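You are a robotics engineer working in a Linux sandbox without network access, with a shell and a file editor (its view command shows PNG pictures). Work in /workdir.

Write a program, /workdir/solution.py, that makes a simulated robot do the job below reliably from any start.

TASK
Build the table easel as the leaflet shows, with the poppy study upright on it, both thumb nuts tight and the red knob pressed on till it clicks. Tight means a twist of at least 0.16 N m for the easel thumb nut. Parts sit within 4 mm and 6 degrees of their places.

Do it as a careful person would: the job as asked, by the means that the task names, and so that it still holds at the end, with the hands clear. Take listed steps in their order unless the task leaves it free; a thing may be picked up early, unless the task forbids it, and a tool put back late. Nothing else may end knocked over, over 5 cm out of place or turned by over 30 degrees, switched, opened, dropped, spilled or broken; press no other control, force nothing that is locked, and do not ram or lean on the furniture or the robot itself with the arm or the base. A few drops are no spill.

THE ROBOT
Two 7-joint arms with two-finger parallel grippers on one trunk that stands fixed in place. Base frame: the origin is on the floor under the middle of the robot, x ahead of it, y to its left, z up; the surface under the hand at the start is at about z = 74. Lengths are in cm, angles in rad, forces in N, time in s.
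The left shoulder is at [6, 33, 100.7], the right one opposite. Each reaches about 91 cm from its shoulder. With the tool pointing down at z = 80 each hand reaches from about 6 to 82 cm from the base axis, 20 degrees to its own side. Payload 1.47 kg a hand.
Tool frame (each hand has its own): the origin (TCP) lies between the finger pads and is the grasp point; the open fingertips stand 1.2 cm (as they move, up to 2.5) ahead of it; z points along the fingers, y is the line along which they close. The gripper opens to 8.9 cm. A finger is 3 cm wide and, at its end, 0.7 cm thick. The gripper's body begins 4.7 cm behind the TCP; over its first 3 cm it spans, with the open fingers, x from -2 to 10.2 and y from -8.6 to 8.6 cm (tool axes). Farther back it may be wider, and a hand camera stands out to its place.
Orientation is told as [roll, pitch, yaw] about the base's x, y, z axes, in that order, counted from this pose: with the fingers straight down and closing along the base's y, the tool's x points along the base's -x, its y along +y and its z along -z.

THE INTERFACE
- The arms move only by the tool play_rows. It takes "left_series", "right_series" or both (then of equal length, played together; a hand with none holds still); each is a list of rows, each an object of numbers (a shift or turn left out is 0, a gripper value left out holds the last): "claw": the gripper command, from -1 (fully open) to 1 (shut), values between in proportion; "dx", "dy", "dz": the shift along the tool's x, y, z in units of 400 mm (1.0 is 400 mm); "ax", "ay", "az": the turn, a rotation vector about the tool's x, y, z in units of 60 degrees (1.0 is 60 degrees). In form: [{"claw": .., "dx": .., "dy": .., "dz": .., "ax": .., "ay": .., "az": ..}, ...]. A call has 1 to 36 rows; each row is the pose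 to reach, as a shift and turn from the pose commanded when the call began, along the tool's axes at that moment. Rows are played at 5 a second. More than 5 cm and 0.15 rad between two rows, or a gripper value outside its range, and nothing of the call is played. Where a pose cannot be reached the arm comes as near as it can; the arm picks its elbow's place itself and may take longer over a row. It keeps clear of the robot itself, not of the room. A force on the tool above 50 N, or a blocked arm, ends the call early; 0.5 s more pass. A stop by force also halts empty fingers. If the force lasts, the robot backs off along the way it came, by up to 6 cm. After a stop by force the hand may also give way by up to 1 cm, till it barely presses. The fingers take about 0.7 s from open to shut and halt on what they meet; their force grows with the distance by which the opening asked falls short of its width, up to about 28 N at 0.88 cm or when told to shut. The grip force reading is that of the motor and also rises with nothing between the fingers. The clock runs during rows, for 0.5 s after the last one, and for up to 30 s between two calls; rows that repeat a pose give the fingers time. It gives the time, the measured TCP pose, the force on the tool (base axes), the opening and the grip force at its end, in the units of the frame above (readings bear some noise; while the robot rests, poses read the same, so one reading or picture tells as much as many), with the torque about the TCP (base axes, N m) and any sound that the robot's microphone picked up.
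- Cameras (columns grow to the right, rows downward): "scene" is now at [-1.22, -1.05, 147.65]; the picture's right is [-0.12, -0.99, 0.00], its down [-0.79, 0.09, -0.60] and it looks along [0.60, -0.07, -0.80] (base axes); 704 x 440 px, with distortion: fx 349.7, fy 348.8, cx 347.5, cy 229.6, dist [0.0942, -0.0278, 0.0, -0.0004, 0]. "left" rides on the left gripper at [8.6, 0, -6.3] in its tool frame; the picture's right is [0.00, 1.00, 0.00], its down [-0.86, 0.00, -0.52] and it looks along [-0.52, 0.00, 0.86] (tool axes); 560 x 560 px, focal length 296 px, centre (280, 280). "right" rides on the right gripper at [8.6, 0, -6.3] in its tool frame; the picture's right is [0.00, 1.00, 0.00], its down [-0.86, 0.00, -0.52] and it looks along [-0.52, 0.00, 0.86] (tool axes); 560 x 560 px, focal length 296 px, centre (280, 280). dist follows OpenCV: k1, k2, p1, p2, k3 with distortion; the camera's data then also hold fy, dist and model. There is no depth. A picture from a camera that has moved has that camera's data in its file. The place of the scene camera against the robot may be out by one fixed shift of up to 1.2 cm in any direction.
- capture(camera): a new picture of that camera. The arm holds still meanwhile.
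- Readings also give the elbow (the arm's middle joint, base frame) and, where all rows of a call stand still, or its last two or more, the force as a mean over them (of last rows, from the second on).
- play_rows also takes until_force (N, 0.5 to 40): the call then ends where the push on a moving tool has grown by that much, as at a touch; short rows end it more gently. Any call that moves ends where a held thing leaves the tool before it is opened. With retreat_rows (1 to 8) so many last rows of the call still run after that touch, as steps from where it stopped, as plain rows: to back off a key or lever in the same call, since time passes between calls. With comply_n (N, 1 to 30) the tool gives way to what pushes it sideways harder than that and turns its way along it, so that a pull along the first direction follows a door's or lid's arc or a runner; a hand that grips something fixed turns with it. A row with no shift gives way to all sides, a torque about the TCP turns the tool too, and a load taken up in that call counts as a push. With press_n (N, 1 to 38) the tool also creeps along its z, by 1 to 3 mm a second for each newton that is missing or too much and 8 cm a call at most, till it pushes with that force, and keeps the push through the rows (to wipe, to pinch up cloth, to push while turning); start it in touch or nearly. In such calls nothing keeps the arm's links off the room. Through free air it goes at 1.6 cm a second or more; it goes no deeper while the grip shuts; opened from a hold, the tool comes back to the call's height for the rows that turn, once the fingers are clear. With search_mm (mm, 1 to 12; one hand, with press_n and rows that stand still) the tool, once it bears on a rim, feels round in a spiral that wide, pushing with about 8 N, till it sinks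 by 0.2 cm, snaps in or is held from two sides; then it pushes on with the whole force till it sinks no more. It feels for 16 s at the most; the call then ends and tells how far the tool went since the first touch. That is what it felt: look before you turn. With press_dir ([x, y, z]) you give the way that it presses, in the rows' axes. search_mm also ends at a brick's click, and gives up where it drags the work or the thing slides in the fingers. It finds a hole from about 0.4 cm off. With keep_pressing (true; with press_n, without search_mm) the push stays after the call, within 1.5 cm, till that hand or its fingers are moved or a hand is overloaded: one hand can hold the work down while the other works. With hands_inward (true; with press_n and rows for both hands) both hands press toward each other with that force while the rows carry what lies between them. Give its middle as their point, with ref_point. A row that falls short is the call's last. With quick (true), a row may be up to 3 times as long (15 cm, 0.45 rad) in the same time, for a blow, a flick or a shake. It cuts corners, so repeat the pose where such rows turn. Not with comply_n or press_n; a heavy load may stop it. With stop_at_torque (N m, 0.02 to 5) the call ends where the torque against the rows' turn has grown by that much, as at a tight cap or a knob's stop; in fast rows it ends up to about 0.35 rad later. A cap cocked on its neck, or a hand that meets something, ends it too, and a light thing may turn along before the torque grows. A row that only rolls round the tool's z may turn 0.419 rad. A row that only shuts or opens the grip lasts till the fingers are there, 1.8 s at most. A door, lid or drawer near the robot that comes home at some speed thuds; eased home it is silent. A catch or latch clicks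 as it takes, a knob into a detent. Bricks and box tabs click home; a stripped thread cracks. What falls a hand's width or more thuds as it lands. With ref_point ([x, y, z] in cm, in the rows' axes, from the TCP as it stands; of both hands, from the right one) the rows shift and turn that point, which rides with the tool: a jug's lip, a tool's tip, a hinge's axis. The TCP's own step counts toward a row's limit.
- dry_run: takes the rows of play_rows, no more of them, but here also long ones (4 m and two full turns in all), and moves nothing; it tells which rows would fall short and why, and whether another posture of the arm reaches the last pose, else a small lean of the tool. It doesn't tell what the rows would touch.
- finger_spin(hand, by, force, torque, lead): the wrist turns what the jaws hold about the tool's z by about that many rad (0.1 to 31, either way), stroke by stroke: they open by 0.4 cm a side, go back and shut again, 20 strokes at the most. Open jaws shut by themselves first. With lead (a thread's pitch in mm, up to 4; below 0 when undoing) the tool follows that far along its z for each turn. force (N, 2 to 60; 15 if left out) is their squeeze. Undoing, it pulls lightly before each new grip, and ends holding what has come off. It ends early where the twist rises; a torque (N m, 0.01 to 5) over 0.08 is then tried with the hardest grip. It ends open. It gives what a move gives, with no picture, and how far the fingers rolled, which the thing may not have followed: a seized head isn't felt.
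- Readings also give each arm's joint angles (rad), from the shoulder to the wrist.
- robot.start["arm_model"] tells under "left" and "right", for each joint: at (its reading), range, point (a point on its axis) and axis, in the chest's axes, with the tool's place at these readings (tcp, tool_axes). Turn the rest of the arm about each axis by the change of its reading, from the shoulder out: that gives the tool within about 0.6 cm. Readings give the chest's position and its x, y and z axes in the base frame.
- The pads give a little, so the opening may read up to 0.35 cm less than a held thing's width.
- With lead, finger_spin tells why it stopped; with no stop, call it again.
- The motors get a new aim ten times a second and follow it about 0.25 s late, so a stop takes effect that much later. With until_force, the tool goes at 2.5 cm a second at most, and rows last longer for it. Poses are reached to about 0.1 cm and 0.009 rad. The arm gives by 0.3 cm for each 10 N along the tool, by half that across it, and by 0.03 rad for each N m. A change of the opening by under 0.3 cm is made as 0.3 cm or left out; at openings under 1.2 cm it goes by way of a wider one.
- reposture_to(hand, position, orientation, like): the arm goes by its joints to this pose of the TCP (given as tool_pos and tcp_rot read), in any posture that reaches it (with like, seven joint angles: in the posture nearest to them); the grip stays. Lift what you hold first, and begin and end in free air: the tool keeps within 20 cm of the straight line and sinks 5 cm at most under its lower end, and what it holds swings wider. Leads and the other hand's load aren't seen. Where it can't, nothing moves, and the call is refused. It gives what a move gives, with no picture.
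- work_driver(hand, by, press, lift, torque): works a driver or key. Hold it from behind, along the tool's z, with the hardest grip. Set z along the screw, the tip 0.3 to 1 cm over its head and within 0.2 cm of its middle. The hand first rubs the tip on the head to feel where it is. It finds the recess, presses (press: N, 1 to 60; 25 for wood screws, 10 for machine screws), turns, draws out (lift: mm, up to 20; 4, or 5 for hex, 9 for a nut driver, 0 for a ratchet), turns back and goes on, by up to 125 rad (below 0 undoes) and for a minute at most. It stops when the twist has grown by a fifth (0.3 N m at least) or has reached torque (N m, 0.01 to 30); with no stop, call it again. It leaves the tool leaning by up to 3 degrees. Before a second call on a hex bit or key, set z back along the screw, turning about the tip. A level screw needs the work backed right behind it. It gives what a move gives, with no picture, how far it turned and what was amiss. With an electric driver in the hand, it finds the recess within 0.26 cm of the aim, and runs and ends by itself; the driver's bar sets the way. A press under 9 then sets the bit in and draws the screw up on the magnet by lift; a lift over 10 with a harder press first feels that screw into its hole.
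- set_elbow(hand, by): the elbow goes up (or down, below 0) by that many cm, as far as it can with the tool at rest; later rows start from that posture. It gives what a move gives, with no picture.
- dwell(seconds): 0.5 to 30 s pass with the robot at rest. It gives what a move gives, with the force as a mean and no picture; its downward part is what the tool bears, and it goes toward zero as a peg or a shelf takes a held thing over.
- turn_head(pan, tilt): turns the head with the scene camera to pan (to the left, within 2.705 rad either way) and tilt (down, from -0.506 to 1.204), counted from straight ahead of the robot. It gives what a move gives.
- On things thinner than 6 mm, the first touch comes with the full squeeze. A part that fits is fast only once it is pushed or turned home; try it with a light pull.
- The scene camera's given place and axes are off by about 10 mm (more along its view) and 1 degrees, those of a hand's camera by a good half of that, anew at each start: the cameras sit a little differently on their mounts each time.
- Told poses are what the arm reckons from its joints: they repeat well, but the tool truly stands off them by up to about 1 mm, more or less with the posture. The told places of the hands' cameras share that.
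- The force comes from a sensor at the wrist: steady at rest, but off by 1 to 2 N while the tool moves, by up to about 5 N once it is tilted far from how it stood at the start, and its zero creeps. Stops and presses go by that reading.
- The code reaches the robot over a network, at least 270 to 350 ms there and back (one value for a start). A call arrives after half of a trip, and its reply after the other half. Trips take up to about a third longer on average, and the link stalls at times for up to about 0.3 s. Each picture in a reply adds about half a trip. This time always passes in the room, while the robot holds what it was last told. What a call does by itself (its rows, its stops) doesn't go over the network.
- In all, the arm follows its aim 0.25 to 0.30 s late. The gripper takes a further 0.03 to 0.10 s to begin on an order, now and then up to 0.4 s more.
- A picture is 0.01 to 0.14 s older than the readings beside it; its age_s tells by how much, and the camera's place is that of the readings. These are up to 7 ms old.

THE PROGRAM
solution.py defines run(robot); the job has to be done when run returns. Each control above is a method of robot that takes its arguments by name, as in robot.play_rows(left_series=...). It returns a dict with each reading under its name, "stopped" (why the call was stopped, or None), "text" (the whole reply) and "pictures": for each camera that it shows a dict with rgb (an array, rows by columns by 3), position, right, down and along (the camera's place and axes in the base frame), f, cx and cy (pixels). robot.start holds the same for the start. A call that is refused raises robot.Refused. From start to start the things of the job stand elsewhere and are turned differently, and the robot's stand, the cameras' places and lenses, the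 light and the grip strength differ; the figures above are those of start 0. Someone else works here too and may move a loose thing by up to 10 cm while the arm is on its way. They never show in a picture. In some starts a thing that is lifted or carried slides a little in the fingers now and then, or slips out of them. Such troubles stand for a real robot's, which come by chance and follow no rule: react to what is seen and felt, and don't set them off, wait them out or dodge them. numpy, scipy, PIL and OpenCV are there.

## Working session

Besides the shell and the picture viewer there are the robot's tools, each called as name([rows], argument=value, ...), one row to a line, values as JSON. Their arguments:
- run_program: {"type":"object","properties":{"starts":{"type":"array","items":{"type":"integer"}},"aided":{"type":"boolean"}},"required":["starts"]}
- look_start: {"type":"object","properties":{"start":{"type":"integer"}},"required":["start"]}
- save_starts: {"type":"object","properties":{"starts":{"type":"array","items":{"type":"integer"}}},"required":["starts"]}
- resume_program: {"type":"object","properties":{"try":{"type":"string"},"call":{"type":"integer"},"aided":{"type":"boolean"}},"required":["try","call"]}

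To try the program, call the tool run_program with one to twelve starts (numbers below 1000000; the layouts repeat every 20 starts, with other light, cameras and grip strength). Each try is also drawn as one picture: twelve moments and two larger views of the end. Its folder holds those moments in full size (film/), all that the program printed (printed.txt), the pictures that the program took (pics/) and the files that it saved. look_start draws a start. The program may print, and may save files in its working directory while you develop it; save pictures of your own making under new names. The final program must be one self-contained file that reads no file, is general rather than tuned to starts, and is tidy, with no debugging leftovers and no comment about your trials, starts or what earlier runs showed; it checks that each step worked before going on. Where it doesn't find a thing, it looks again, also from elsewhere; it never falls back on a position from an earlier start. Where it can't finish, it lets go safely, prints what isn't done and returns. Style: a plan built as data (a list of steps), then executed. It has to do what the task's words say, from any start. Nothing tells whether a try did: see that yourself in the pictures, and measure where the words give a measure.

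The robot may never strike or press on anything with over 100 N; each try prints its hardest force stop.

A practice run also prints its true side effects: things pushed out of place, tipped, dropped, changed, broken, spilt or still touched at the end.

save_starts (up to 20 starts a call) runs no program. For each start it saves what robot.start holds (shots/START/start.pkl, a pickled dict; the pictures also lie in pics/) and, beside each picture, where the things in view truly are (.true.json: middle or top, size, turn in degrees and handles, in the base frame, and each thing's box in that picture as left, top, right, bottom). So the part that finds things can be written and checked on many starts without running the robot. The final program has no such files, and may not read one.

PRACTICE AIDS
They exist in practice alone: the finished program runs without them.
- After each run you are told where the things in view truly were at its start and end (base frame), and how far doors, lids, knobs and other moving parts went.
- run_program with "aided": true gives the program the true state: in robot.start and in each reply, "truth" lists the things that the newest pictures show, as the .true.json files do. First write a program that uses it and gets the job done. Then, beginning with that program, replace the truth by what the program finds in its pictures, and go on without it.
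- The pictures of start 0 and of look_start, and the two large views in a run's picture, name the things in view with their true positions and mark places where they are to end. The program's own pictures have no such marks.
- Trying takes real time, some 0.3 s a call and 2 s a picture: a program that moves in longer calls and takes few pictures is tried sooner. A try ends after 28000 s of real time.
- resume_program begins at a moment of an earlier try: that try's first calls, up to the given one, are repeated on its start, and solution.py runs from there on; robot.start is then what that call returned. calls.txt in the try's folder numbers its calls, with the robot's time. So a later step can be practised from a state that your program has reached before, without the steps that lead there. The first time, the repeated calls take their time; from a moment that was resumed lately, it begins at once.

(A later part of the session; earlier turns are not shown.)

```bash
cd /workdir && wc -l src/*.py && cat src/e_arm.py src/h_motion.py
```

```text
   186 src/a_math.py
   140 src/b_shapes.py
    30 src/c_hand.py
   278 src/d_vision.py
   228 src/e_arm.py
   296 src/f_parts.py
   390 src/g_scene.py
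   264 src/h_motion.py
   316 src/i_handle.py
   588 src/j_build.py
  2716 total
# ---------------------------------------------------------------------------- the arms

class Trouble(Exception):
    """A step did not go as planned."""


class NoWay(Trouble):
    """No move could be planned."""


class Impasse(Exception):
    """A step went wrong in such a way that another attempt could do harm."""


class Linkage:
    """The kinematics of one arm, for many postures at once."""
    WRISTS = ((0.0, 1.3), (1.5, 1.0), (-1.5, 1.0), (0.0, -0.7))
    NATURAL = np.array([0.0, 0.0, 0.5, 0.0, 0.12, 0.0, 0.0])
    MARGIN = np.array([0.4, 0.4, 0.4, 0.7, 0.4, 0.4, 0.4])
    LEVER = 25.0

    def __init__(self, start, side):
        model = start["arm_model"][side]
        chest = pose(start["chest position"], Rotation.from_matrix(
            np.transpose(start["chest axes"])).as_matrix())
        self.zero = np.array(model["at"], float)
        self.points = moved(chest, model["point"])
        self.axes = unit(model["axis"]) @ chest[:3, :3].T
        self.tool = chest @ pose(model["tcp"], Rotation.from_matrix(
            np.transpose(model["tool_axes"])).as_matrix())
        self.shoulder = self.points[0]
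        self.low, self.high = np.transpose(model["range"]) + [[0.1], [-0.1]]
        self.low[3], self.high[3] = 0.45, 3.0
        self.screws = np.zeros((7, 4, 4))
        self.screws[:, :3, :3] = np.cross(np.eye(3), self.axes[:, None])
        self.screws[:, :3, 3] = np.cross(self.points, self.axes)

    def forward(self, q):
        """Tool poses, and each joint's point and axis."""
        angle = (q - self.zero)[..., None, None]
        steps = (np.eye(4) + np.sin(angle) * self.screws
                 + (1 - np.cos(angle)) * (self.screws @ self.screws))
        for k in range(1, 7):
            steps[:, k] = steps[:, k - 1] @ steps[:, k]
        turned = steps[..., :3, :3]
        return (steps[:, 6] @ self.tool, (turned @ self.points[..., None])[..., 0]
                + steps[..., :3, 3], (turned @ self.axes[..., None])[..., 0])

    def strain(self, q):
        """How awkward the postures are, and the slope of that."""
        over = np.maximum(q - self.high + self.MARGIN, 0) + np.minimum(q - self.low - 0.4, 0)
        flat = np.maximum(0.45 - abs(q[:, 5]), 0)
        slope = 2 * self.NATURAL * q + 8 * over
        slope[:, 5] -= 8 * flat * np.sign(q[:, 5])
        return (self.NATURAL * q ** 2 + 4 * over ** 2).sum(1) + 4 * flat ** 2, slope

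    def follow(self, q, goals, rounds=8, relax=0.0):
        """Postures near q that reach the goals, and whether they do."""
        for k in range(rounds + 1):
            T, points, axes = self.forward(q)
            error = np.hstack([(goals[:, :3, 3] - T[:, :3, 3]) / self.LEVER, Rotation.from_matrix(
                goals[:, :3, :3] @ T[:, :3, :3].transpose(0, 2, 1)).as_rotvec()])
            if k == rounds:
                return q, np.linalg.norm(error, axis=1) < 0.004
            J = np.concatenate([np.cross(axes, T[:, None, :3, 3] - points) / self.LEVER, axes], 2)
            drift = -relax * self.strain(q)[1] * (k < rounds - 4)
            error -= (drift[:, None] @ J)[:, 0]
            step = drift + (J @ np.linalg.solve(J.transpose(0, 2, 1) @ J + 5e-4 * np.eye(6),
                                                error[..., None]))[..., 0]
            q = q + step / np.maximum(abs(step).max(1, keepdims=True) / 0.45, 1)
            if relax and k < rounds // 3:
                q[:, 6] = wrapped(q[:, 6])
                q[:, :6] = np.clip(q[:, :6], self.low[:6], self.high[:6])
            else:
                q = np.clip(q, self.low, self.high)

    def solve(self, goals):
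        """Easy postures for the goals: the goals' indices and the postures."""
        wrist = goals[:, :3, 3] - 22 * goals[:, :3, 2] - self.shoulder
        index = np.repeat(np.flatnonzero(np.linalg.norm(wrist, axis=1) < 74), len(self.WRISTS))
        q = np.tile([0, 0.1, 0, 1.5, 0, 0, 0], (len(index), 1))
        if not len(index):
            return index, q
        q[:, 0] = np.arctan2(wrist[index, 1], wrist[index, 0]) * np.sign(self.axes[0, 2])
        q[:, 4:6] = np.tile(self.WRISTS, (len(index) // len(self.WRISTS), 1))
        T, _, axes = self.forward(q)
        now, wanted = T[:, :3, 0], goals[index, :3, 0]
        q[:, 6] = np.arctan2((np.cross(now, wanted) * axes[:, 6]).sum(1), (now * wanted).sum(1))
        q, reached = self.follow(q, goals[index], 30, relax=0.15)
        return index[reached], q[reached]

    def gaps(self, q, obstacles, enough=3.0):
        """The least gap between the links and the obstacles in each posture."""
        return self.links(q).clearance(obstacles, enough).reshape(-1, 4).min(1)

    def links(self, q):
        """Four boxes for each posture: upper arm, two parts of the forearm, wrist."""
        T, p, axes = self.forward(q)
        back = T[:, :3, 2]
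        elbow_end = p[:, 3] + 0.45 * (p[:, 4] - p[:, 3])
        a = np.stack([p[:, 1], p[:, 3], elbow_end, p[:, 5]], 1)
        b = np.stack([p[:, 3], elbow_end, p[:, 5], T[:, :3, 3] - 24.7 * back], 1)
        along = unit(b - a)
        across = unit(np.cross(axes[:, [3, 3, 3, 5]], along))
        half = np.zeros(a.shape) + [[6.5, 8.5, 6.0], [6.0, 8.5, 5.0], [5.0, 5.5, 3.5], [4.6, 6.0, 4.2]]
        half[..., 2] += np.linalg.norm(b - a, axis=2) / 2
        return Boxes((a + b) / 2, np.stack([across, np.cross(along, across), along], 3), half)


class Arm:
    """One arm with its gripper and camera."""

    def __init__(self, robot, side):
        self.robot, self.side = robot, side
        self.linkage = Linkage(robot.start, side)
        self.load, self.grip = None, None
        self.engaged = False    # whether it has brought its load to the easel and must stay there
        self.clicked = False    # whether its load has been heard to click into place
        self.read(robot.start)
        self.aim = self.tool
        told = robot.start["pictures"][side]
        axes = Rotation.from_matrix(np.transpose([told[key] for key in ("right", "down", "along")]))
        self.mount = Guess(inv(self.tool) @ pose(told["position"], axes.as_matrix()),
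                           cm=(0.45, 0.45, 0.9), rad=0.01)

    def read(self, reply):
        self.reply = reply
        value = {key.removeprefix(self.side + "_"): v for key, v in reply.items()}
        self.tool = pose(value["tool_pos"],
                         Rotation.from_euler("xyz", value["tcp_rot"]).as_matrix() @ DOWN)
        self.chain = [self.tool]
        self.joints = np.array(value["joint angles"], float)
        self.opening = float(value["opening"])
        self.force = np.array(value["contact_force"], float)

    def command(self, name, **arguments):
        """Makes a call; tells whether it was taken."""
        try:
            self.read(getattr(self.robot, name)(**arguments))
        except self.robot.Refused as refusal:
            LOG("refused", name, refusal)
            return False
        LOG("  ", self.side, name, self.reply["stopped"], "force", self.force, "opening", self.opening)
        self.clicked |= any(word in str(self.reply.get("heard")) for word in ("click", "snap"))
        if self.load and "left the tool" in (self.reply["stopped"] or ""):
            self.aim = self.tool
            raise Trouble(f"the {self.load.kind.name} slipped out of the fingers")
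        return True

    def play(self, poses, opening=None, **options):
        """Plays the poses as rows; tells whether the last one was reached."""
        for first in range(0, len(poses), 36):
            rows = []
            for T in poses[first:first + 36]:
                twist = to_twist(inv(self.aim) @ T) / np.repeat([40, PI / 3], 3)
                rows.append(dict(zip(("dx", "dy", "dz", "ax", "ay", "az"), map(float, twist))))
                if opening is not None:
                    rows[-1]["claw"] = float(np.clip(1 - 2 * opening / WIDE_OPEN, -1, 1))
            if not self.command("play_rows", **{f"{self.side}_series": rows}, **options):
                raise Trouble(f"a move of the {self.side} arm was refused")
            distance, angle = gap(T, self.tool)
            self.aim = self.tool if self.reply["stopped"] or distance > 0.17 or angle > 0.015 else T
            if self.reply["stopped"] or distance > 0.6 or angle > 0.04:
                return False
        return True

    def path(self, *goals, step=3.5, start=None):
        poses = [self.aim if start is None else start]
        for goal in goals:
            distance, angle = gap(poses[-1], goal)
            n = int(max(distance / step, angle / 0.11)) + 1
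            poses += between(poses[-1], goal, np.arange(1, n + 1) / n)
        return poses[1:]

    def move(self, *goals, step=3.5, opening=None, **options):
        return self.play(self.path(*goals, step=step), opening, **options)

    def press(self, way, force, **options):
        """Lets the tool creep along a way till it presses with a force."""
        self.play([self.aim], press_n=force, press_dir=(way @ self.aim[:3, :3]).tolist(), **options)
        self.aim = self.tool

    def set_fingers(self, opening):
        if abs(opening - self.opening) > 0.25:
            self.play([self.aim], opening)

    def swing(self, q, goal=None):
        """Goes straight by the joints to a posture. A swing that is refused is made in two
        halves, or as rows if it is short."""
        tools = self.linkage.forward(np.linspace(self.joints, q, 9))[0]
        goal = tools[-1] if goal is None else goal
        angles = Rotation.from_matrix(goal[:3, :3] @ DOWN).as_euler("xyz")
        if self.command("reposture_to", hand=self.side, position=goal[:3, 3].tolist(),
                        orientation=angles.tolist(), like=q.tolist()):
            self.aim = goal
        elif abs(q - self.joints).max() > 0.45:
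            self.swing((self.joints + q) / 2)
            self.swing(q, goal)
        else:
            self.move(*tools[2:-1:2], goal)
        if self.reply["stopped"] or gap(goal, self.tool)[0] > 1.0:
            self.aim = self.tool
            raise Trouble(f"the {self.side} arm was stopped on its way")

    def holds(self):
        """Whether the fingers are still as far apart as their load is wide."""
        return self.opening > self.grip.width - 0.5

    def hand(self, opening=None):
        """The gripper and what it holds, in the tool frame."""
        boxes = hand_boxes(self.opening if opening is None else opening)
        if self.load:
            boxes += self.load.shape.hull.at(self.load.local)
        return boxes

    def boxes(self):
        return self.linkage.links(self.joints[None]) + self.hand().at(self.tool)

    def capture(self, other):
        """A picture. The other arm may stand in it."""
        picture = self.robot.capture(camera=self.side)["pictures"][self.side]
        self.chain = [self.tool, Guess(SAME, *DRIFT)]
        robot = hand_boxes(self.opening)[:-3].grown(0.1).at(self.tool)
        robot += other.linkage.links(other.joints[None])
        robot += hand_boxes(other.opening).grown(0.15).at(other.tool)
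        return View(picture, self.chain + [self.mount], robot)


# ---------------------------------------------------------------------------- planning moves

@dataclass(eq=False)
class Stance:
    """How an arm meets a part: the tool's pose there, and its pose and posture on the approach."""
    arm: Arm
    grip: Grip
    T: np.ndarray
    hover: np.ndarray
    q: np.ndarray
    cost: float
    tag: int = 0

    def sweep(self):
        """The room that the arm takes from the approach to the part."""
        linkage, way = self.arm.linkage, self.hover[:3, 3] - self.T[:3, 3]
        q = np.vstack([self.q, linkage.follow(self.q[None], self.T[None])[0]])
        hand = hand_boxes(self.grip.width + 2 * self.grip.play)
        return linkage.links(q) + hand.at(along(self.T, way, np.linspace(0, 1, 4)))


def seconds(q, other):
    """About how long an arm takes between two postures."""
    return abs(q - other).max(-1) / 0.75


class Mover:
    """Plans and makes the arms' moves through free air."""

    def __init__(self, robot, scene):
        self.scene = scene
        self.arms = [Arm(robot, "left"), Arm(robot, "right")]
        self.trunk = Boxes.of(((-12, -50, 60), (15, 50, 76)), ((-10, -9, 60), (6, 9, 160)), *(
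            arm.linkage.shoulder + [(-8, -8, -27), (8, 8, 8)] for arm in self.arms))
        self.random = np.random.default_rng(1)

    def other(self, arm):
        return self.arms[arm is self.arms[0]]

    def obstacles(self, arm):
        return self.scene.room() + self.scene.boxes([arm.load])

    def postures(self, arm, tools, obstacles, way=None):
        """The easiest clear posture for each tool pose, and its cost: infinite if there is none.
        With a way, the posture is that for the pose shifted by it, and must lead back."""
        best, costs = np.zeros((len(tools), 7)), np.full(len(tools), np.inf)
        if not len(tools):
            return best, costs
        linkage = arm.linkage
        index, q = linkage.solve(tools)
        cost = np.zeros(len(index))
        for share in (0, 0.5, 1) if len(index) and way is not None else [0] * bool(len(index)):
            if share:
                q, reached = linkage.follow(q, along(tools[index], way, [share])[:, 0], 5)
                cost[~reached] = np.inf
            room = linkage.gaps(q, obstacles)
            cost += np.where(room > 1, 0.05 * (3 - room), np.inf)
            cost += linkage.strain(q)[0] / (1 if way is None else 3)
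        cost += 0.08 * seconds(q, arm.joints)
        for k in np.argsort(-cost):
            best[index[k]], costs[index[k]] = q[k], cost[k]
        return best, costs

    def stances(self, wishes, parts, way, things):
        """Stances for the wishes (arm, grip) on a part at any of its poses, coming from way and
        clear of the things' boxes. Each is tagged with the index of its pose."""
        room = self.scene.room() + self.trunk
        shares = np.linspace(0, 1, int(np.linalg.norm(way) / 2.5) + 2)
        clear = {}
        for grip in {grip: None for _, grip in wishes}:
            hand = hand_boxes(grip.width + 2 * grip.play) + hand_boxes(grip.width)[:4]
            tools = np.reshape(parts, (-1, 4, 4)) @ grip.T
            tags = np.flatnonzero((tools[:, 2, 2] < 0.05) & (hand.gaps(tools, room, 0.2) > 0.05))
            gaps = hand.gaps(along(tools[tags], way, shares), things, 1.3).reshape(-1, len(shares))
            clear[grip] = [(tag, tools[tag], grip.cost + 1.5 * max(0.7 - gap.min(), 0))
                           for tag, gap in zip(tags, gaps) if gap.min() > 0.08 and gap[-1] > 0.6]
        found = []
        for arm in self.arms:
            options = [(grip, *entry) for who, grip in wishes if who is arm for entry in clear[grip]]
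            q, costs = self.postures(arm, np.array([o[2] for o in options]),
                                     self.scene.room() + things, way)
            found += [Stance(arm, grip, T, pose(way) @ T, q[k], cost + costs[k], tag)
                      for k, (grip, tag, T, cost) in enumerate(options) if costs[k] < np.inf]
        return sorted(found, key=lambda stance: stance.cost)

    def gaps(self, arm, q, obstacles):
        """Tool poses for the postures, and the least gap between arm and obstacles in each."""
        tools = arm.linkage.forward(q)[0]
        return tools, np.minimum(arm.hand().gaps(tools, obstacles + self.trunk, 3.5),
                                 arm.linkage.gaps(q, obstacles, 3.5))

    def passable(self, arm, a, b, obstacles):
        """Whether the joints can go straight from one posture to another. The gap to the
        obstacles may be small near the ends and must be wide between them."""
        tools, gaps = self.gaps(arm, np.linspace(a, b, int(abs(b - a).max() / 0.05) + 3), obstacles)
        gone = np.r_[0, np.cumsum(np.linalg.norm(np.diff(tools[:, :3, 3], axis=0), axis=1))]
        needed = np.minimum(gaps[0] + 0.15 * gone, gaps[-1] + 0.15 * (gone[-1] - gone))
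        return (gaps > np.minimum(needed - np.clip(needed / 2, 0.05, 0.4), 3.2)).all()

    def raised(self, arm, q):
        """The posture, and the same with the hand higher up or drawn in."""
        T = arm.linkage.forward(q[None])[0][0]
        inward = unit((arm.linkage.shoulder - T[:3, 3]) * (1, 1, 0))
        ways = [7 * Z, 15 * Z + 4 * inward, 24 * Z + 12 * inward, 4 * Z - 12 * T[:3, 2],
                8 * Z + 12 * inward, -5 * T[:3, 2], 10 * Z + 8 * X]
        goals = np.array([pose(way) @ T for way in ways])
        others, reached = arm.linkage.follow(np.tile(q, (len(goals), 1)), goals, 10)
        return np.vstack([q, others[reached]])

    def exposure(self, arm, q):
        """For each posture, how near the load is to being carried off the table top: 0 to 1."""
        kind = arm.load.kind
        x, _, z, _ = (arm.linkage.forward(q)[0] @ arm.load.local @ np.r_[kind.middle, 1]).T
        margin = x - self.scene.near_edge - 0.4 * kind.half.max() - 0.25 * (z - TABLE)
        return 1 / (1 + np.exp(margin / 2.5))

    def route(self, arm, q, obstacles):
        """The quickest clear list of postures that leads to q, or None. Loads stay over the
        table where they can."""
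        linkage, random, n = arm.linkage, self.random, 90
        starts, ends = self.raised(arm, arm.joints), self.raised(arm, q)
        share = np.clip(random.uniform(-0.2, 1.2, (n, 1)) + random.normal(0, 0.3, (n, 7)), 0, 1)
        mixed = (1 - share) * random.choice(starts, n) + share * random.choice(ends, n)
        mixed[:, 1] -= random.uniform(0, 0.7, n)
        mixed[:, 0] += random.normal(0, 0.2, n)
        nodes = np.vstack([starts[1:], ends[1:], np.clip(mixed, linkage.low, linkage.high)])
        nodes = np.vstack([arm.joints, q, nodes[self.gaps(arm, nodes, obstacles)[1] > 2.5]])
        costs = 1.2 + seconds(nodes[:, None], nodes) + 0.05 * abs(nodes[:, None] - nodes).sum(2)
        if arm.load:
            middles = (nodes[:, None] + nodes).reshape(-1, 7) / 2
            risk = self.exposure(arm, middles).reshape(costs.shape)
            costs *= 1 + 2 * risk + risk.diagonal() + risk.diagonal()[:, None]
        passable = functools.cache(lambda a, b: self.passable(arm, nodes[a], nodes[b], obstacles))
        for _ in range(400):
            lengths, onward = dijkstra(costs, indices=1, return_predecessors=True)
            if lengths[0] == np.inf:
                break
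            route = [0]
            while route[-1] != 1:
                route.append(onward[route[-1]])
            closed = next((leg for leg in zip(route, route[1:]) if not passable(*leg)), None)
            if closed is None:
                return nodes[route[1:]]
            costs[closed] = costs[closed[::-1]] = np.inf
        return None

    def go(self, arm, goal, q):
        """Swings the arm to a pose and posture; tells whether there was a clear way."""
        route = self.route(arm, q, self.obstacles(arm) + self.other(arm).boxes())
        for stop in [] if route is None else route:
            arm.swing(stop, goal if np.array_equal(stop, q) else None)
        return route is not None

    def travel(self, arm, goal, q, needed=Boxes(), opening=WIDE_OPEN):
        """Takes the tool to the goal in posture q. The other arm makes way unless it is engaged;
        needed is further room that it must not take up. An empty hand travels wide open, or with
        the given opening where it would not fit otherwise."""
        other = self.other(arm)
        self.withdraw(arm)
        fixed = self.obstacles(arm) + (other.boxes() if other.engaged else Boxes())
        if not arm.load and hand_boxes(WIDE_OPEN).at(goal).touch(fixed, 1.2):
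            arm.set_fingers(min(opening, arm.opening))
        else:
            self.spread(arm)
        there = arm.linkage.links(q[None]) + arm.hand().at(goal)
        crowded = (there + needed).touch(other.boxes(), 2.5) and not other.engaged
        if crowded or not self.go(arm, goal, q):
            if not other.engaged:
                self.retire(other, there + needed)
            if there.touch(other.boxes()) or not self.go(arm, goal, q):
                raise NoWay(f"there is no clear way for the {arm.side} arm")
        self.spread(arm)

    def attempt_travel(self, arm, goal, q):
        """Travels if there is a way, and tells whether there was."""
        try:
            self.travel(arm, goal, q)
            return True
        except NoWay as trouble:
            LOG("no way:", trouble)
            return False

    def spread(self, arm):
        """Opens an empty hand wide, out of its camera's way, where there is room."""
        obstacles = self.obstacles(arm) + self.other(arm).boxes()
        if not arm.load and not hand_boxes(WIDE_OPEN).at(arm.tool).touch(obstacles, 0.8):
            arm.set_fingers(WIDE_OPEN)

    def retire(self, arm, taken=Boxes(), first_try=True):
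        """Takes an arm to its own side, out of the taken room; the other goes first if it bars
        the way."""
        self.withdraw(arm)
        spots = (32, 44, 108), (27, 58, 112), (15, 66, 116)
        for margin, (x, y, z) in itertools.product((2.5, 0.1), spots):
            spot = pose((x, np.sign(arm.linkage.shoulder[1]) * y, z), DOWN)
            if gap(spot, arm.tool)[0] < 3 and not arm.boxes().touch(taken, margin):
                return
            obstacles = self.obstacles(arm) + self.other(arm).boxes() + taken.grown(margin - 1)
            tools = np.array([spot @ turn(Z, k * PI / 6) for k in range(12)])
            q, costs = self.postures(arm, tools, obstacles)
            costs[arm.hand().gaps(tools, obstacles) < 1] = np.inf
            best = np.argmin(costs + 0.3 * seconds(q, arm.joints))
            if costs[best] < np.inf and self.go(arm, tools[best], q[best]):
                return
        if not first_try or self.other(arm).engaged:
            raise NoWay(f"the {arm.side} arm cannot make way")
        self.retire(self.other(arm), first_try=False)
        self.withdraw(arm, 2.5)
        self.retire(arm, taken, False)

    def withdraw(self, arm, wanted=0.5):
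        """Backs the hand out in a straight line, if it stands close to anything."""
        obstacles = self.obstacles(arm) + self.other(arm).boxes()
        now = arm.hand().at(arm.tool).clearance(obstacles).min()
        if now >= wanted:
            return
        back, inward = -arm.tool[:3, 2], unit((arm.linkage.shoulder - arm.tool[:3, 3]) * (1, 1, 0))
        lengths, options = np.arange(1.0, 21.0), []
        for rank, way in enumerate(unit([back, Z, back + Z, back + 0.5 * inward, Z + inward, inward])):
            tools = along(arm.tool, way, lengths)
            q, reached = arm.linkage.follow(np.tile(arm.joints, (len(tools), 1)), tools, 8)
            gaps, links = arm.hand().gaps(tools, obstacles), arm.linkage.gaps(q, obstacles)
            worst = np.minimum.accumulate(np.where(reached, np.minimum(gaps, links), -9))
            merit = np.minimum(gaps, 2.2) + 8 * np.minimum(worst - min(now, 0.25), 0)
            options += zip(merit - 0.03 * lengths - 0.1 * rank, tools)
        arm.move(max(options, key=lambda option: option[0])[1], step=2.5)

    def crossed(self, arm, q, taken):
        """For each posture, whether the taken room lies between it and the arm's own side."""
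        outward = -np.sign(arm.linkage.shoulder[1] * arm.linkage.axes[0, 2])
        swung = (q[:, None] - np.outer([0.15, 0.3, 0.5], [outward, 0.3, 0, 0, 0, 0, 0])).reshape(-1, 7)
        return self.gaps(arm, swung, taken)[1].reshape(-1, 3).min(1) < 2.5

    def viewpoint(self, arm, point, taken, flaw, reach=(15, 25), heights=(0.25, 1.15)):
        """A tool pose and posture from which the arm's camera sees a point, with the arm clear of
        the taken room. flaw(tool) rates what the picture would lack."""
        n, random = 800, self.random
        bearing, height = random.uniform(-PI, PI, n), random.uniform(*heights, n)
        out = np.column_stack([np.cos(bearing) * np.cos(height), np.sin(bearing) * np.cos(height),
                               np.sin(height)])
        sight = unit(random.normal(size=(n, 3)) * 0.12 - out)
        right = unit(np.cross(random.normal(size=(n, 3)) * 0.8 - Z, sight))
        cameras = np.tile(SAME, (n, 1, 1))
        cameras[:, :3] = np.stack([right, np.cross(sight, right), sight,
                                   point + out * random.uniform(*reach, (n, 1))], 2)
        tools = np.vstack([[arm.tool], cameras @ inv(CAMERA)])
        obstacles = self.obstacles(arm) + taken
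        clear = (arm.hand().gaps(tools, obstacles + self.trunk, 2.5) > 2.2) & (tools[:, 2, 2] < 0.1)
        here = clear[0] and not arm.linkage.links(arm.joints[None]).touch(obstacles, 1.5)
        tools = tools[1:][clear[1:]][:250]
        q, costs = self.postures(arm, tools, obstacles + taken.grown(1.5))
        costs += 0.3 + 0.05 * seconds(q, arm.joints) + 3 * self.crossed(arm, q, taken)
        options = [(costs[k] + flaw(tools[k]), tools[k], q[k])
                   for k in np.argsort(costs)[:30] if costs[k] < np.inf]
        options += [(flaw(arm.tool), arm.tool, None)] * bool(here)
        LOG("viewpoints", len(tools), len(options), np.sort([o[0] for o in options])[:3])
        return [option[1:] for option in sorted(options, key=lambda option: option[0])]

    def take_viewpoint(self, arm, *arguments, **options):
        """Goes to the best viewpoint that there is a way to; tells whether there was any."""
        return any(q is None or self.attempt_travel(arm, tool, q)
                   for tool, q in self.viewpoint(arm, *arguments, **options)[:6])
```

```bash
cd /workdir && cat src/f_parts.py
```

```text
# ---------------------------------------------------------------------------- the parts

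def base_shape():
    arc = [(11.5, 7.55), (11.37, 7.87), (11.05, 8.0)]
    half = arc + [(-x, y) for x, y in arc[::-1]]
    shape = Shape().prism(half + [(-x, -y) for x, y in half], "z", 0, 2.8, ends=(False, True))
    for x in (-7.5, 7.5):
        shape.window(x, 2, 2.8, 0.84, 0.84).window(x, 5.05, 2.8, 0.54, 1.84)
    shape.ring((-7, -5, 2.8), Z, 2.27, hole=True).ring((7, -5, 2.8), Z, 1.87, hole=True)
    return shape.window(0, 2, 2.8, 1.04, 0.54).solid((-11.5, -8, 0), (11.5, 8, 2.8))


def upright_shape():
    shape = Shape().block((-0.8, -0.8, 0), (0.8, 0.8, 17.3)).rod(0.27, 17.3, 19.7, ends=(False, True))
    for side in (-Y, Y):
        shape.ring(0.8 * side + 5.6 * Z, side, 0.44, hole=True).mark("dark", side, 0.8 * side + 5.6 * Z)
    for side in (-X, X, -Y, Y):
        shape.mark("white", side, 18.2 * Z, 18.7 * Z, 19.2 * Z)
    for side in (-X, X):
        shape.mark("beech", side, 0.8 * side + 5.6 * Z)
    return shape


def mast_shape():
    shape = Shape().block((-1, -0.5, 0), (1, 0.5, 23.6)).rod(0.3, 23.6, 24.4, ends=(False, True))
    for side in (-Y, Y):
        shape.mark("beech", side, 0.2 * side + 24.05 * Z)
    return shape


def study_shape():
    shape = Shape().block((-6.2, -0.25, 0), (6.2, 0.25, 13.8))
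    return shape.mark("poppy", -Y, (-2, -0.25, 10), (-1, -0.25, 9), (2.5, -0.25, 7))


def brace_shape():
    outline = [(-1.55, 0), (2, 0), (2, 2.4), (-1, 4.8), (-2, 4.8), (-2, 2.05), (-1.55, 2.05)]
    shape = Shape().prism(outline, "x", -0.5, 0.5)
    shape.solid((-0.5, -1.55, 0), (0.5, 2, 2.4)).solid((-0.5, -2, 2.05), (0.5, -1, 4.8))
    slope = Boxes.of(((-0.5, 0, -1.8), (0.5, 3.84, 0))).at(shift(0, -1, 4.8) @ turn(X, -0.6747))
    shape.hull += slope
    shape.core += slope.grown(-0.04)
    return shape


def ledge_shape():
    outline = [(-2.55, 0), (2.55, 0), (2.55, 1.4), (-0.75, 1.4), (-0.75, 2.2), (-1.25, 2.2),
               (-1.25, 1.4), (-2.05, 1.4), (-2.05, 2.2), (-2.55, 2.2)]
    shape = Shape().prism(outline, "x", -10, 10)
    shape.slab((-10, -2.55, 0), (10, 2.55, 1.4),
               (-7.5, 0.95, 0.88, 0.88), (0, 0.95, 1.09, 0.59), (7.5, 0.95, 0.88, 0.88))
    return shape.solid((-10, -2.55, 1.3), (10, -2.05, 2.2)).solid((-10, -1.25, 1.3), (10, -0.75, 2.2))


def rail_shape():
    shape = Shape().prism([(-1.2, 0), (1.2, 0), (1.2, 1.2), (-1.2, 1.2)], "x", -9.2, 9.2)
    for x, (z, face) in itertools.product((-7.5, 7.5), ((0, -Z), (1.2, Z))):
        shape.ring((x, 0, z), face, 0.38, hole=True)
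    return shape.slab((-9.2, -1.2, 0), (9.2, 1.2, 1.2), (0, 0, 1.09, 0.59))


def clamp_shape():
    outline = [(-1.85, 0), (-1.3, 0), (-1.3, 0.6), (1.15, 0.6), (1.15, 0), (1.85, 0), (1.85, 1.8),
               (-1.85, 1.8)]
    shape = Shape().prism(outline, "x", -2.6, 2.6)
    shape.slab((-2.6, -1.85, 0.6), (2.6, 1.85, 1.8), (0, 0.5, 1.06, 0.56))
    shape.solid((-2.6, -1.85, 0), (2.6, -1.3, 0.7)).solid((-2.6, 1.15, 0), (2.6, 1.85, 0.7))
    return shape.mark("dark", Z, (0, 0.6, 1.8)).mark("beech", Z, (0, -0.6, 1.8))


def washer_shape():
    return Shape().rod(1.0, 0, 0.3).ring(0 * Z, -Z, 0.34, hole=True).ring(0.3 * Z, Z, 0.34, hole=True)


def nut_shape():
    shape = Shape().rod(1.17, 0.37, 1.3).rod(0.55, 0, 0.37, ends=(True, False))
    return shape.ring(0 * Z, -Z, 0.3, hole=True).ring(1.3 * Z, Z, 0.3, hole=True)


def cup_shape(radius, height, inner):
    return Shape().rod(radius, 0, height).ring((0, 0, height), Z, inner, hole=True)


def knob_shape():
    profile = (0.89, 0), (0.89, 0.96), (1.03, 1.35), (1.09, 1.77), (0.49, 2.29)
    shape = Shape().ring(0 * Z, -Z, 0.89).ring(0 * Z, -Z, 0.32, hole=True)
    shape.ring(1.77 * Z, Z, 1.09, faces=((0.75, 0.66), (-0.14, 1)))
    shape.ring(2.29 * Z, Z, 0.49, faces=((1, 0), (0.75, 0.66)))
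    for bottom, top in zip(profile, profile[1:]):
        shape.cone(bottom, top)
    return shape


def pin_shape():
    shape = Shape().rod(0.4, -2.52, 2.52, axis=Y)
    return shape.ring(2.6 * Y, Y, 0.32, hole=True).ring(-2.6 * Y, -Y, 0.32, hole=True)


def tray_shape():
    shape = Shape().block((-7.4, -3, 0), (7.4, 3, 0.6))
    for x in (-5.7, -1.9):
        shape.solid((x - 0.7, -0.55, 0.6), (x + 0.7, 2.3, 1.6))
    for x in (1.9, 5.7):
        shape.block((x - 0.5, -2, 0.6), (x + 0.5, 2, 1.5))
    return shape


def leaflet_shape():
    slope = shift(0, 0, 0.5) @ turn(X, -0.495)
    shape = Shape().line((-21, 0, 0.5), (21, 0, 0.5), -Y, -Y)
    for x in (-21, 21):
        shape.line((x, 0, 0.5), moved(slope, (x, 0, 20)), Z - Y, Z - Y)
    shape.hull = Boxes.of(((-21.2, 0, 0), (21.2, 2, 31))).at(slope) + Boxes.of(((-21.2, 0, 0), (21.2, 15, 1)))
    shape.core = shape.hull.grown(-0.4)
    return shape


SPARE = 6    # grips that cost this much serve only to carry a part, not to build it in


@dataclass(eq=False)
class Grip:
    """The tool's pose in a part's frame, the part's width there, how unwelcome the grip is, how
    far each finger opens, and how much farther the fingertips feel for what the part lies on."""
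    T: np.ndarray
    width: float
    cost: float
    play: float = 0.7
    dip: float = 0.0


def grips(points, pointing, cameras, width, leans, cost=0.0, play=0.7, dip=0.0, corner=False):
    """Grips whose fingertips reach as deep as a point, with the camera on one of the given sides.

    leans maps each lean about the line of closing to its cost; below 0 the hand leans toward the
    camera. With corner, a leaning fingertip has its leading corner near the point.
    """
    found = []
    for point, camera, (lean, extra) in itertools.product(points, cameras, leans.items()):
        square = pose(point, np.column_stack([camera, np.cross(pointing, camera), pointing]))
        tip = shift(corner * 0.7 * np.sign(lean), 0, -TIP_CORNER * abs(np.sin(lean)))
        T = square @ tip @ turn(Y, lean) @ shift(0, 0, -finger_reach(width))
        found.append(Grip(T, width, cost + extra, play, dip))
    return found


def slanted(point, side, width, top=Z):
    """Grips from between a side and the top, to turn a part that lies with one of them up so that
    the other is."""
    return (grips([point], -side, (top,), width, {-0.6: SPARE})
            + grips([point], -side, (-top,), width, {0.98: SPARE}))


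@dataclass(eq=False)
class Kind:
    """A sort of thing: its look, its grips, the ways in which it can lie (the usual one first),
    and either the turns that change nothing about it or the axis about which it is round."""
    name: str
    shape: Shape
    colour: str
    grips: list = ()
    lies: tuple = (SAME,)
    turns: tuple = (SAME,)
    axis: np.ndarray = None

    def __post_init__(self):
        self.rests = []
        for T in self.lies:
            corners = self.shape.body.at(T).corners().reshape(-1, 3)
            middle = (corners.min(0) + corners.max(0)) / 2
            self.rests.append(shift(-middle[0], -middle[1], -corners[:, 2].min()) @ T)
        corners = self.shape.body.corners().reshape(-1, 3)
        self.middle, self.half = (corners.min(0) + corners.max(0)) / 2, np.ptp(corners, axis=0) / 2
        self.swing = np.minimum(0.5 / np.sqrt((self.half ** 2).sum() - self.half ** 2), 0.25)
        if self.half.max() < 4:
            self.grips = [*self.grips, *(g for rest in self.rests[1:] for g in self.plain_grips(rest))]
        if self.axis is not None:
            self.turns = [T @ turn(self.axis, k * PI / 8) for T in self.turns for k in range(16)]

    def plain_grips(self, rest):
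        """Grips from straight above on the thing as it lies, to take it out of a tight place."""
        size = np.ptp(self.shape.body.at(rest).corners().reshape(-1, 3), axis=0)
        tips = [max(size[2] / 2 - 1.2, 0.15) * Z]
        return [Grip(inv(rest) @ grip.T, grip.width, grip.cost, grip.play)
                for side, width in ((X, size[1]), (Y, size[0]))
                for grip in grips(tips, -Z, (side, -side), width, {0: SPARE + 2}, play=0.5)]

    def like(self, A, B, cm, rad):
        """Whether two poses of this kind of thing are much the same."""
        agreement = np.einsum("ij,kij->k", A[:3, :3], B[:3, :3] @ np.array(self.turns)[:, :3, :3])
        return (np.linalg.norm(moved(A, self.middle) - moved(B, self.middle)) < cm
                and agreement.max() > 1 + 2 * np.cos(rad))

    def suited(self, wishes, rest):
        """Those of the wishes (arm, grip) that come from above when it lies in that way."""
        return {(arm, grip): cost for (arm, grip), cost in wishes.items()
                if (rest @ np.array(self.turns) @ grip.T)[:, 2, 2].min() < -0.4}

    def stands_round(self, T):
        """Whether it is round about the vertical in a pose."""
        return self.axis is not None and abs(T[2, :3] @ self.axis) > 0.9

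    def settled(self, T):
        """The axes of the pose, tipped into the nearest way of lying if that is near."""
        turns = np.array(self.turns)[:, :3, :3]
        ups = np.vstack([turns @ rest[2, :3] for rest in self.rests])
        up = ups[(ups @ T[2, :3]).argmax()]
        tilt = np.arccos(min(up @ T[2, :3], 1))
        if 0.08 < tilt < 0.6:
            return turn(unit(np.cross(T[:3, :3] @ up, Z)), tilt)[:3, :3] @ T[:3, :3]
        return None


HALF_TURN = (SAME, turn(Z, PI))
ON_BACK, ON_SIDE, OVER = turn(X, -PI / 2), turn(Y, PI / 2), turn(Y, PI)
FAR = {0.55: SPARE, 0.8: SPARE + 0.5, 1.0: SPARE + 1}    # leans that fetch a thing from far off
LEANS = {0: 0, 0.3: 0.5, -0.3: 0.5}
CUPS = {0.35: 0, 0.6: 0.3, -0.35: 0.5, 0: 0.5, -0.6: 0.8, 0.85: 0.8, -0.85: 1.2}
POSTS = {-0.26: 0, -0.1: 0.6, -0.45: 1.0}

KINDS = {kind.name: kind for kind in (
    Kind("base", base_shape(), "beech", (
        grips([(-7, -7.3, 1.5)], -Z, (X, -X), 1.4, {0: 0, 0.25: 1}, play=1.1)
        + grips([(-10.05, -5, 1.5)], -Z, (Y, -Y), 2.9, {0: 0, 0.25: 1}, play=1.1)
        + grips([(9.77, 5.05, 1.5), (-9.77, 5.05, 1.5)], -Z, (Y, -Y), 3.46, {0: 1.5}, play=0.21))),
    Kind("leaflet", leaflet_shape(), "white"),
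    Kind("tray", tray_shape(), "walnut"),
    Kind("stand", Shape().block((-6.9, -3, 0), (6.9, 3, 3.3)), "walnut"),
    Kind("study", study_shape(), "white",
         grips([(-3.5, 0, 12.1), (3.5, 0, 12.1)], -Z, (X, -X), 0.5, LEANS), (ON_BACK,)),
    Kind("ledge", ledge_shape(), "beech", (
        grips([(4.25, 0, 0.15)], -Z, (X,), 5.1, {0.2: 0})
        + grips([(-4.25, 0, 0.15)], -Z, (-X,), 5.1, {0.2: 0})
        + grips([(x, 0, 0.2) for x in (-4, 0, 4)], -Z, (X, -X), 5.1, LEANS, SPARE)
        + grips([(x, -1.65, 1.52) for x in (-4, 0, 4)], -Z, (X, -X), 1.8, {0: 3}, SPARE, 0.45)
        + grips([(x, 0, 0.9) for x in (-5, -2, 2, 5)], Z, (X, -X), 5.1, {0: 0}, SPARE)
        + grips([(x, 0.4, 0.7) for x in (-4, 4)], -Y, (X, -X), 1.4, {0: 0}, SPARE)
        + grips([(x, -0.4, 1.1) for x in (-4, 4)], Y, (X, -X), 2.2, {0: 0}, SPARE)),
        (SAME, OVER @ turn(X, 0.238), ON_BACK, inv(ON_BACK))),
    Kind("rail", rail_shape(), "beech", (
        grips([(-3.75, 0, 0.2), (3.75, 0, 0.2)], -Z, (X,), 2.4, {0: 0, 0.25: 0.5, -0.25: 0.7})
        + grips([(-3.75, 0.8, 0.6), (3.75, 0.8, 0.6)], Y, (X,), 1.2, LEANS, SPARE)),
        (SAME, ON_BACK), HALF_TURN + tuple(shift(0, 0, 1.2) @ OVER @ T for T in HALF_TURN)),
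    Kind("upright", upright_shape(), "beech", (
        grips([(0, 0.6, 9), (0, 0.6, 11)], Y, (Z,), 1.6, POSTS)
        + grips([(0.6, 0, 9)], X, (Z,), 1.6, POSTS, 1)
        + grips([(0, 0.6, z) for z in (4, 9, 14)], Y, (Z, -Z), 1.6, {0: 0, 0.5: 0.5}, SPARE)
        + grips([(0.6, 0, z) for z in (4, 9, 14)], X, (Z, -Z), 1.6, {0: 0, 0.5: 0.5}, SPARE)),
        (ON_BACK, ON_SIDE @ ON_BACK), HALF_TURN),
    Kind("mast", mast_shape(), "walnut", (
        grips([(0, 0.35, 11.5), (0, 0.35, 13.5)], Y, (Z,), 2.0, POSTS)
        + grips([(0, 0.35, z) for z in (7, 12, 17)], Y, (Z, -Z), 2.0, {0: 0, 0.4: 0.5}, SPARE)
        + grips([(0.7, 0, z) for z in (7, 17)], X, (Z, -Z), 1.0, {0: 0}, SPARE)),
        (ON_BACK, ON_SIDE @ ON_BACK), HALF_TURN),
    Kind("clamp", clamp_shape(), "beech", (
        grips([(0, 0, 0.75)], -Z, (Y, -Y), 5.2, LEANS, 0.3)
        + grips([(0, 0, 0.2)], -Z, (X, -X), 3.7, {**LEANS, **FAR})
        + grips([(0, 0, 0.2)], -Z, (Y, -Y), 5.2, FAR)
        + grips([(0, 0, 1.55)], Z, (X, -X), 3.7, LEANS, SPARE)
        + grips([(0, 0, 1.55)], Z, (Y, -Y), 5.2, LEANS, SPARE)),
        (SAME, OVER, ON_BACK, inv(ON_BACK), ON_SIDE, inv(ON_SIDE))),
    Kind("brace", brace_shape(), "walnut", (
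        grips([(0, -0.1, 2.3)], -Z, (Y,), 1.0, {-0.46: 0, -0.62: 0.4})
        + grips([(0, -0.1, 2.3)], -Z, (-Y,), 1.0, {0.46: 1.5, 0.7: 0.8})
        + grips([(0, 0, 1.5)], -Z, (Y, -Y), 1.0, {0: SPARE, **FAR})
        + slanted((-0.35, 0, 1.45), X, 4.0) + slanted((0.35, 0, 1.45), -X, 4.0)),
        (SAME, ON_SIDE, inv(ON_SIDE), ON_BACK)),
    Kind("pot", cup_shape(2.18, 5.0, 1.94), "clay", (
        grips([(0, 0, 2.3)], -Z, (X,), 4.4, CUPS) + grips([(0, 0, 2.0)], Z, (X,), 4.4, LEANS, SPARE)),
        (SAME, ON_BACK, OVER), axis=Z),
    Kind("beaker", cup_shape(1.77, 6.2, 1.53), "green", (
        grips([(0, 0, 2.6)], -Z, (X,), 3.6, CUPS) + grips([(0, 0, 2.2)], Z, (X,), 3.6, LEANS, SPARE)),
        (SAME, ON_BACK, OVER), axis=Z),
    Kind("knob", knob_shape(), "red", (
        grips([(0, 0, 0.7)], -Z, (X,), 2.2, {0: 0}, corner=True)
        + grips([(0, 0, 0.3)], -Z, (X,), 2.2, FAR, corner=True) + slanted((-0.75, 0, 1.3), X, 2.2)),
        (SAME, turn(X, 0.11) @ ON_BACK), axis=Z),
    Kind("nut", nut_shape(), "brass", (
        grips([(0, 0, 0.25)], -Z, (X,), 2.35, {0: 0, **FAR}, corner=True)
        + slanted((-1.0, 0, 1.2), X, 2.35) + slanted((-1.0, 0, 0.25), X, 2.35, -Z)),
        (SAME, ON_BACK, OVER), axis=Z),
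    Kind("washer", washer_shape(), "white", (
        grips([(0, 0, -0.2)], -Z, (X,), 2.0, {0: 0}, play=0.4)
        + grips([(0, 0, 0.15)], -Z, (X,), 2.0, {0: 3}, play=0.4, dip=0.35)),
        turns=(SAME, shift(0, 0, 0.3) @ OVER), axis=Z),
    Kind("pin", pin_shape(), "brass", (
        grips([(0, -2.35, -1.25)], -Z, (-Y,), 0.8, {-0.44: 0}, play=0.5)
        + grips([(0, -2.6, -1.1)], -Z, (-Y,), 0.8, {-0.2: 0.6, 0: 1.2}, play=0.5)
        + grips([(0, y, -0.2) for y in (-3.1, -2.5, 0)], -Z, (Y, -Y), 0.8, {0: SPARE}, play=0.4,
                dip=0.3)),
        turns=HALF_TURN, axis=Y))}
HOLDERS = dict(stand=[("study", shift(0, 0, 0.6))],
               tray=[("pin", shift(-5.7, 0, 2)), ("pin", shift(-1.9, 0, 2)),
                     ("washer", shift(1.9, 0, 1.5)), ("washer", shift(5.7, 0, 1.5))])
```

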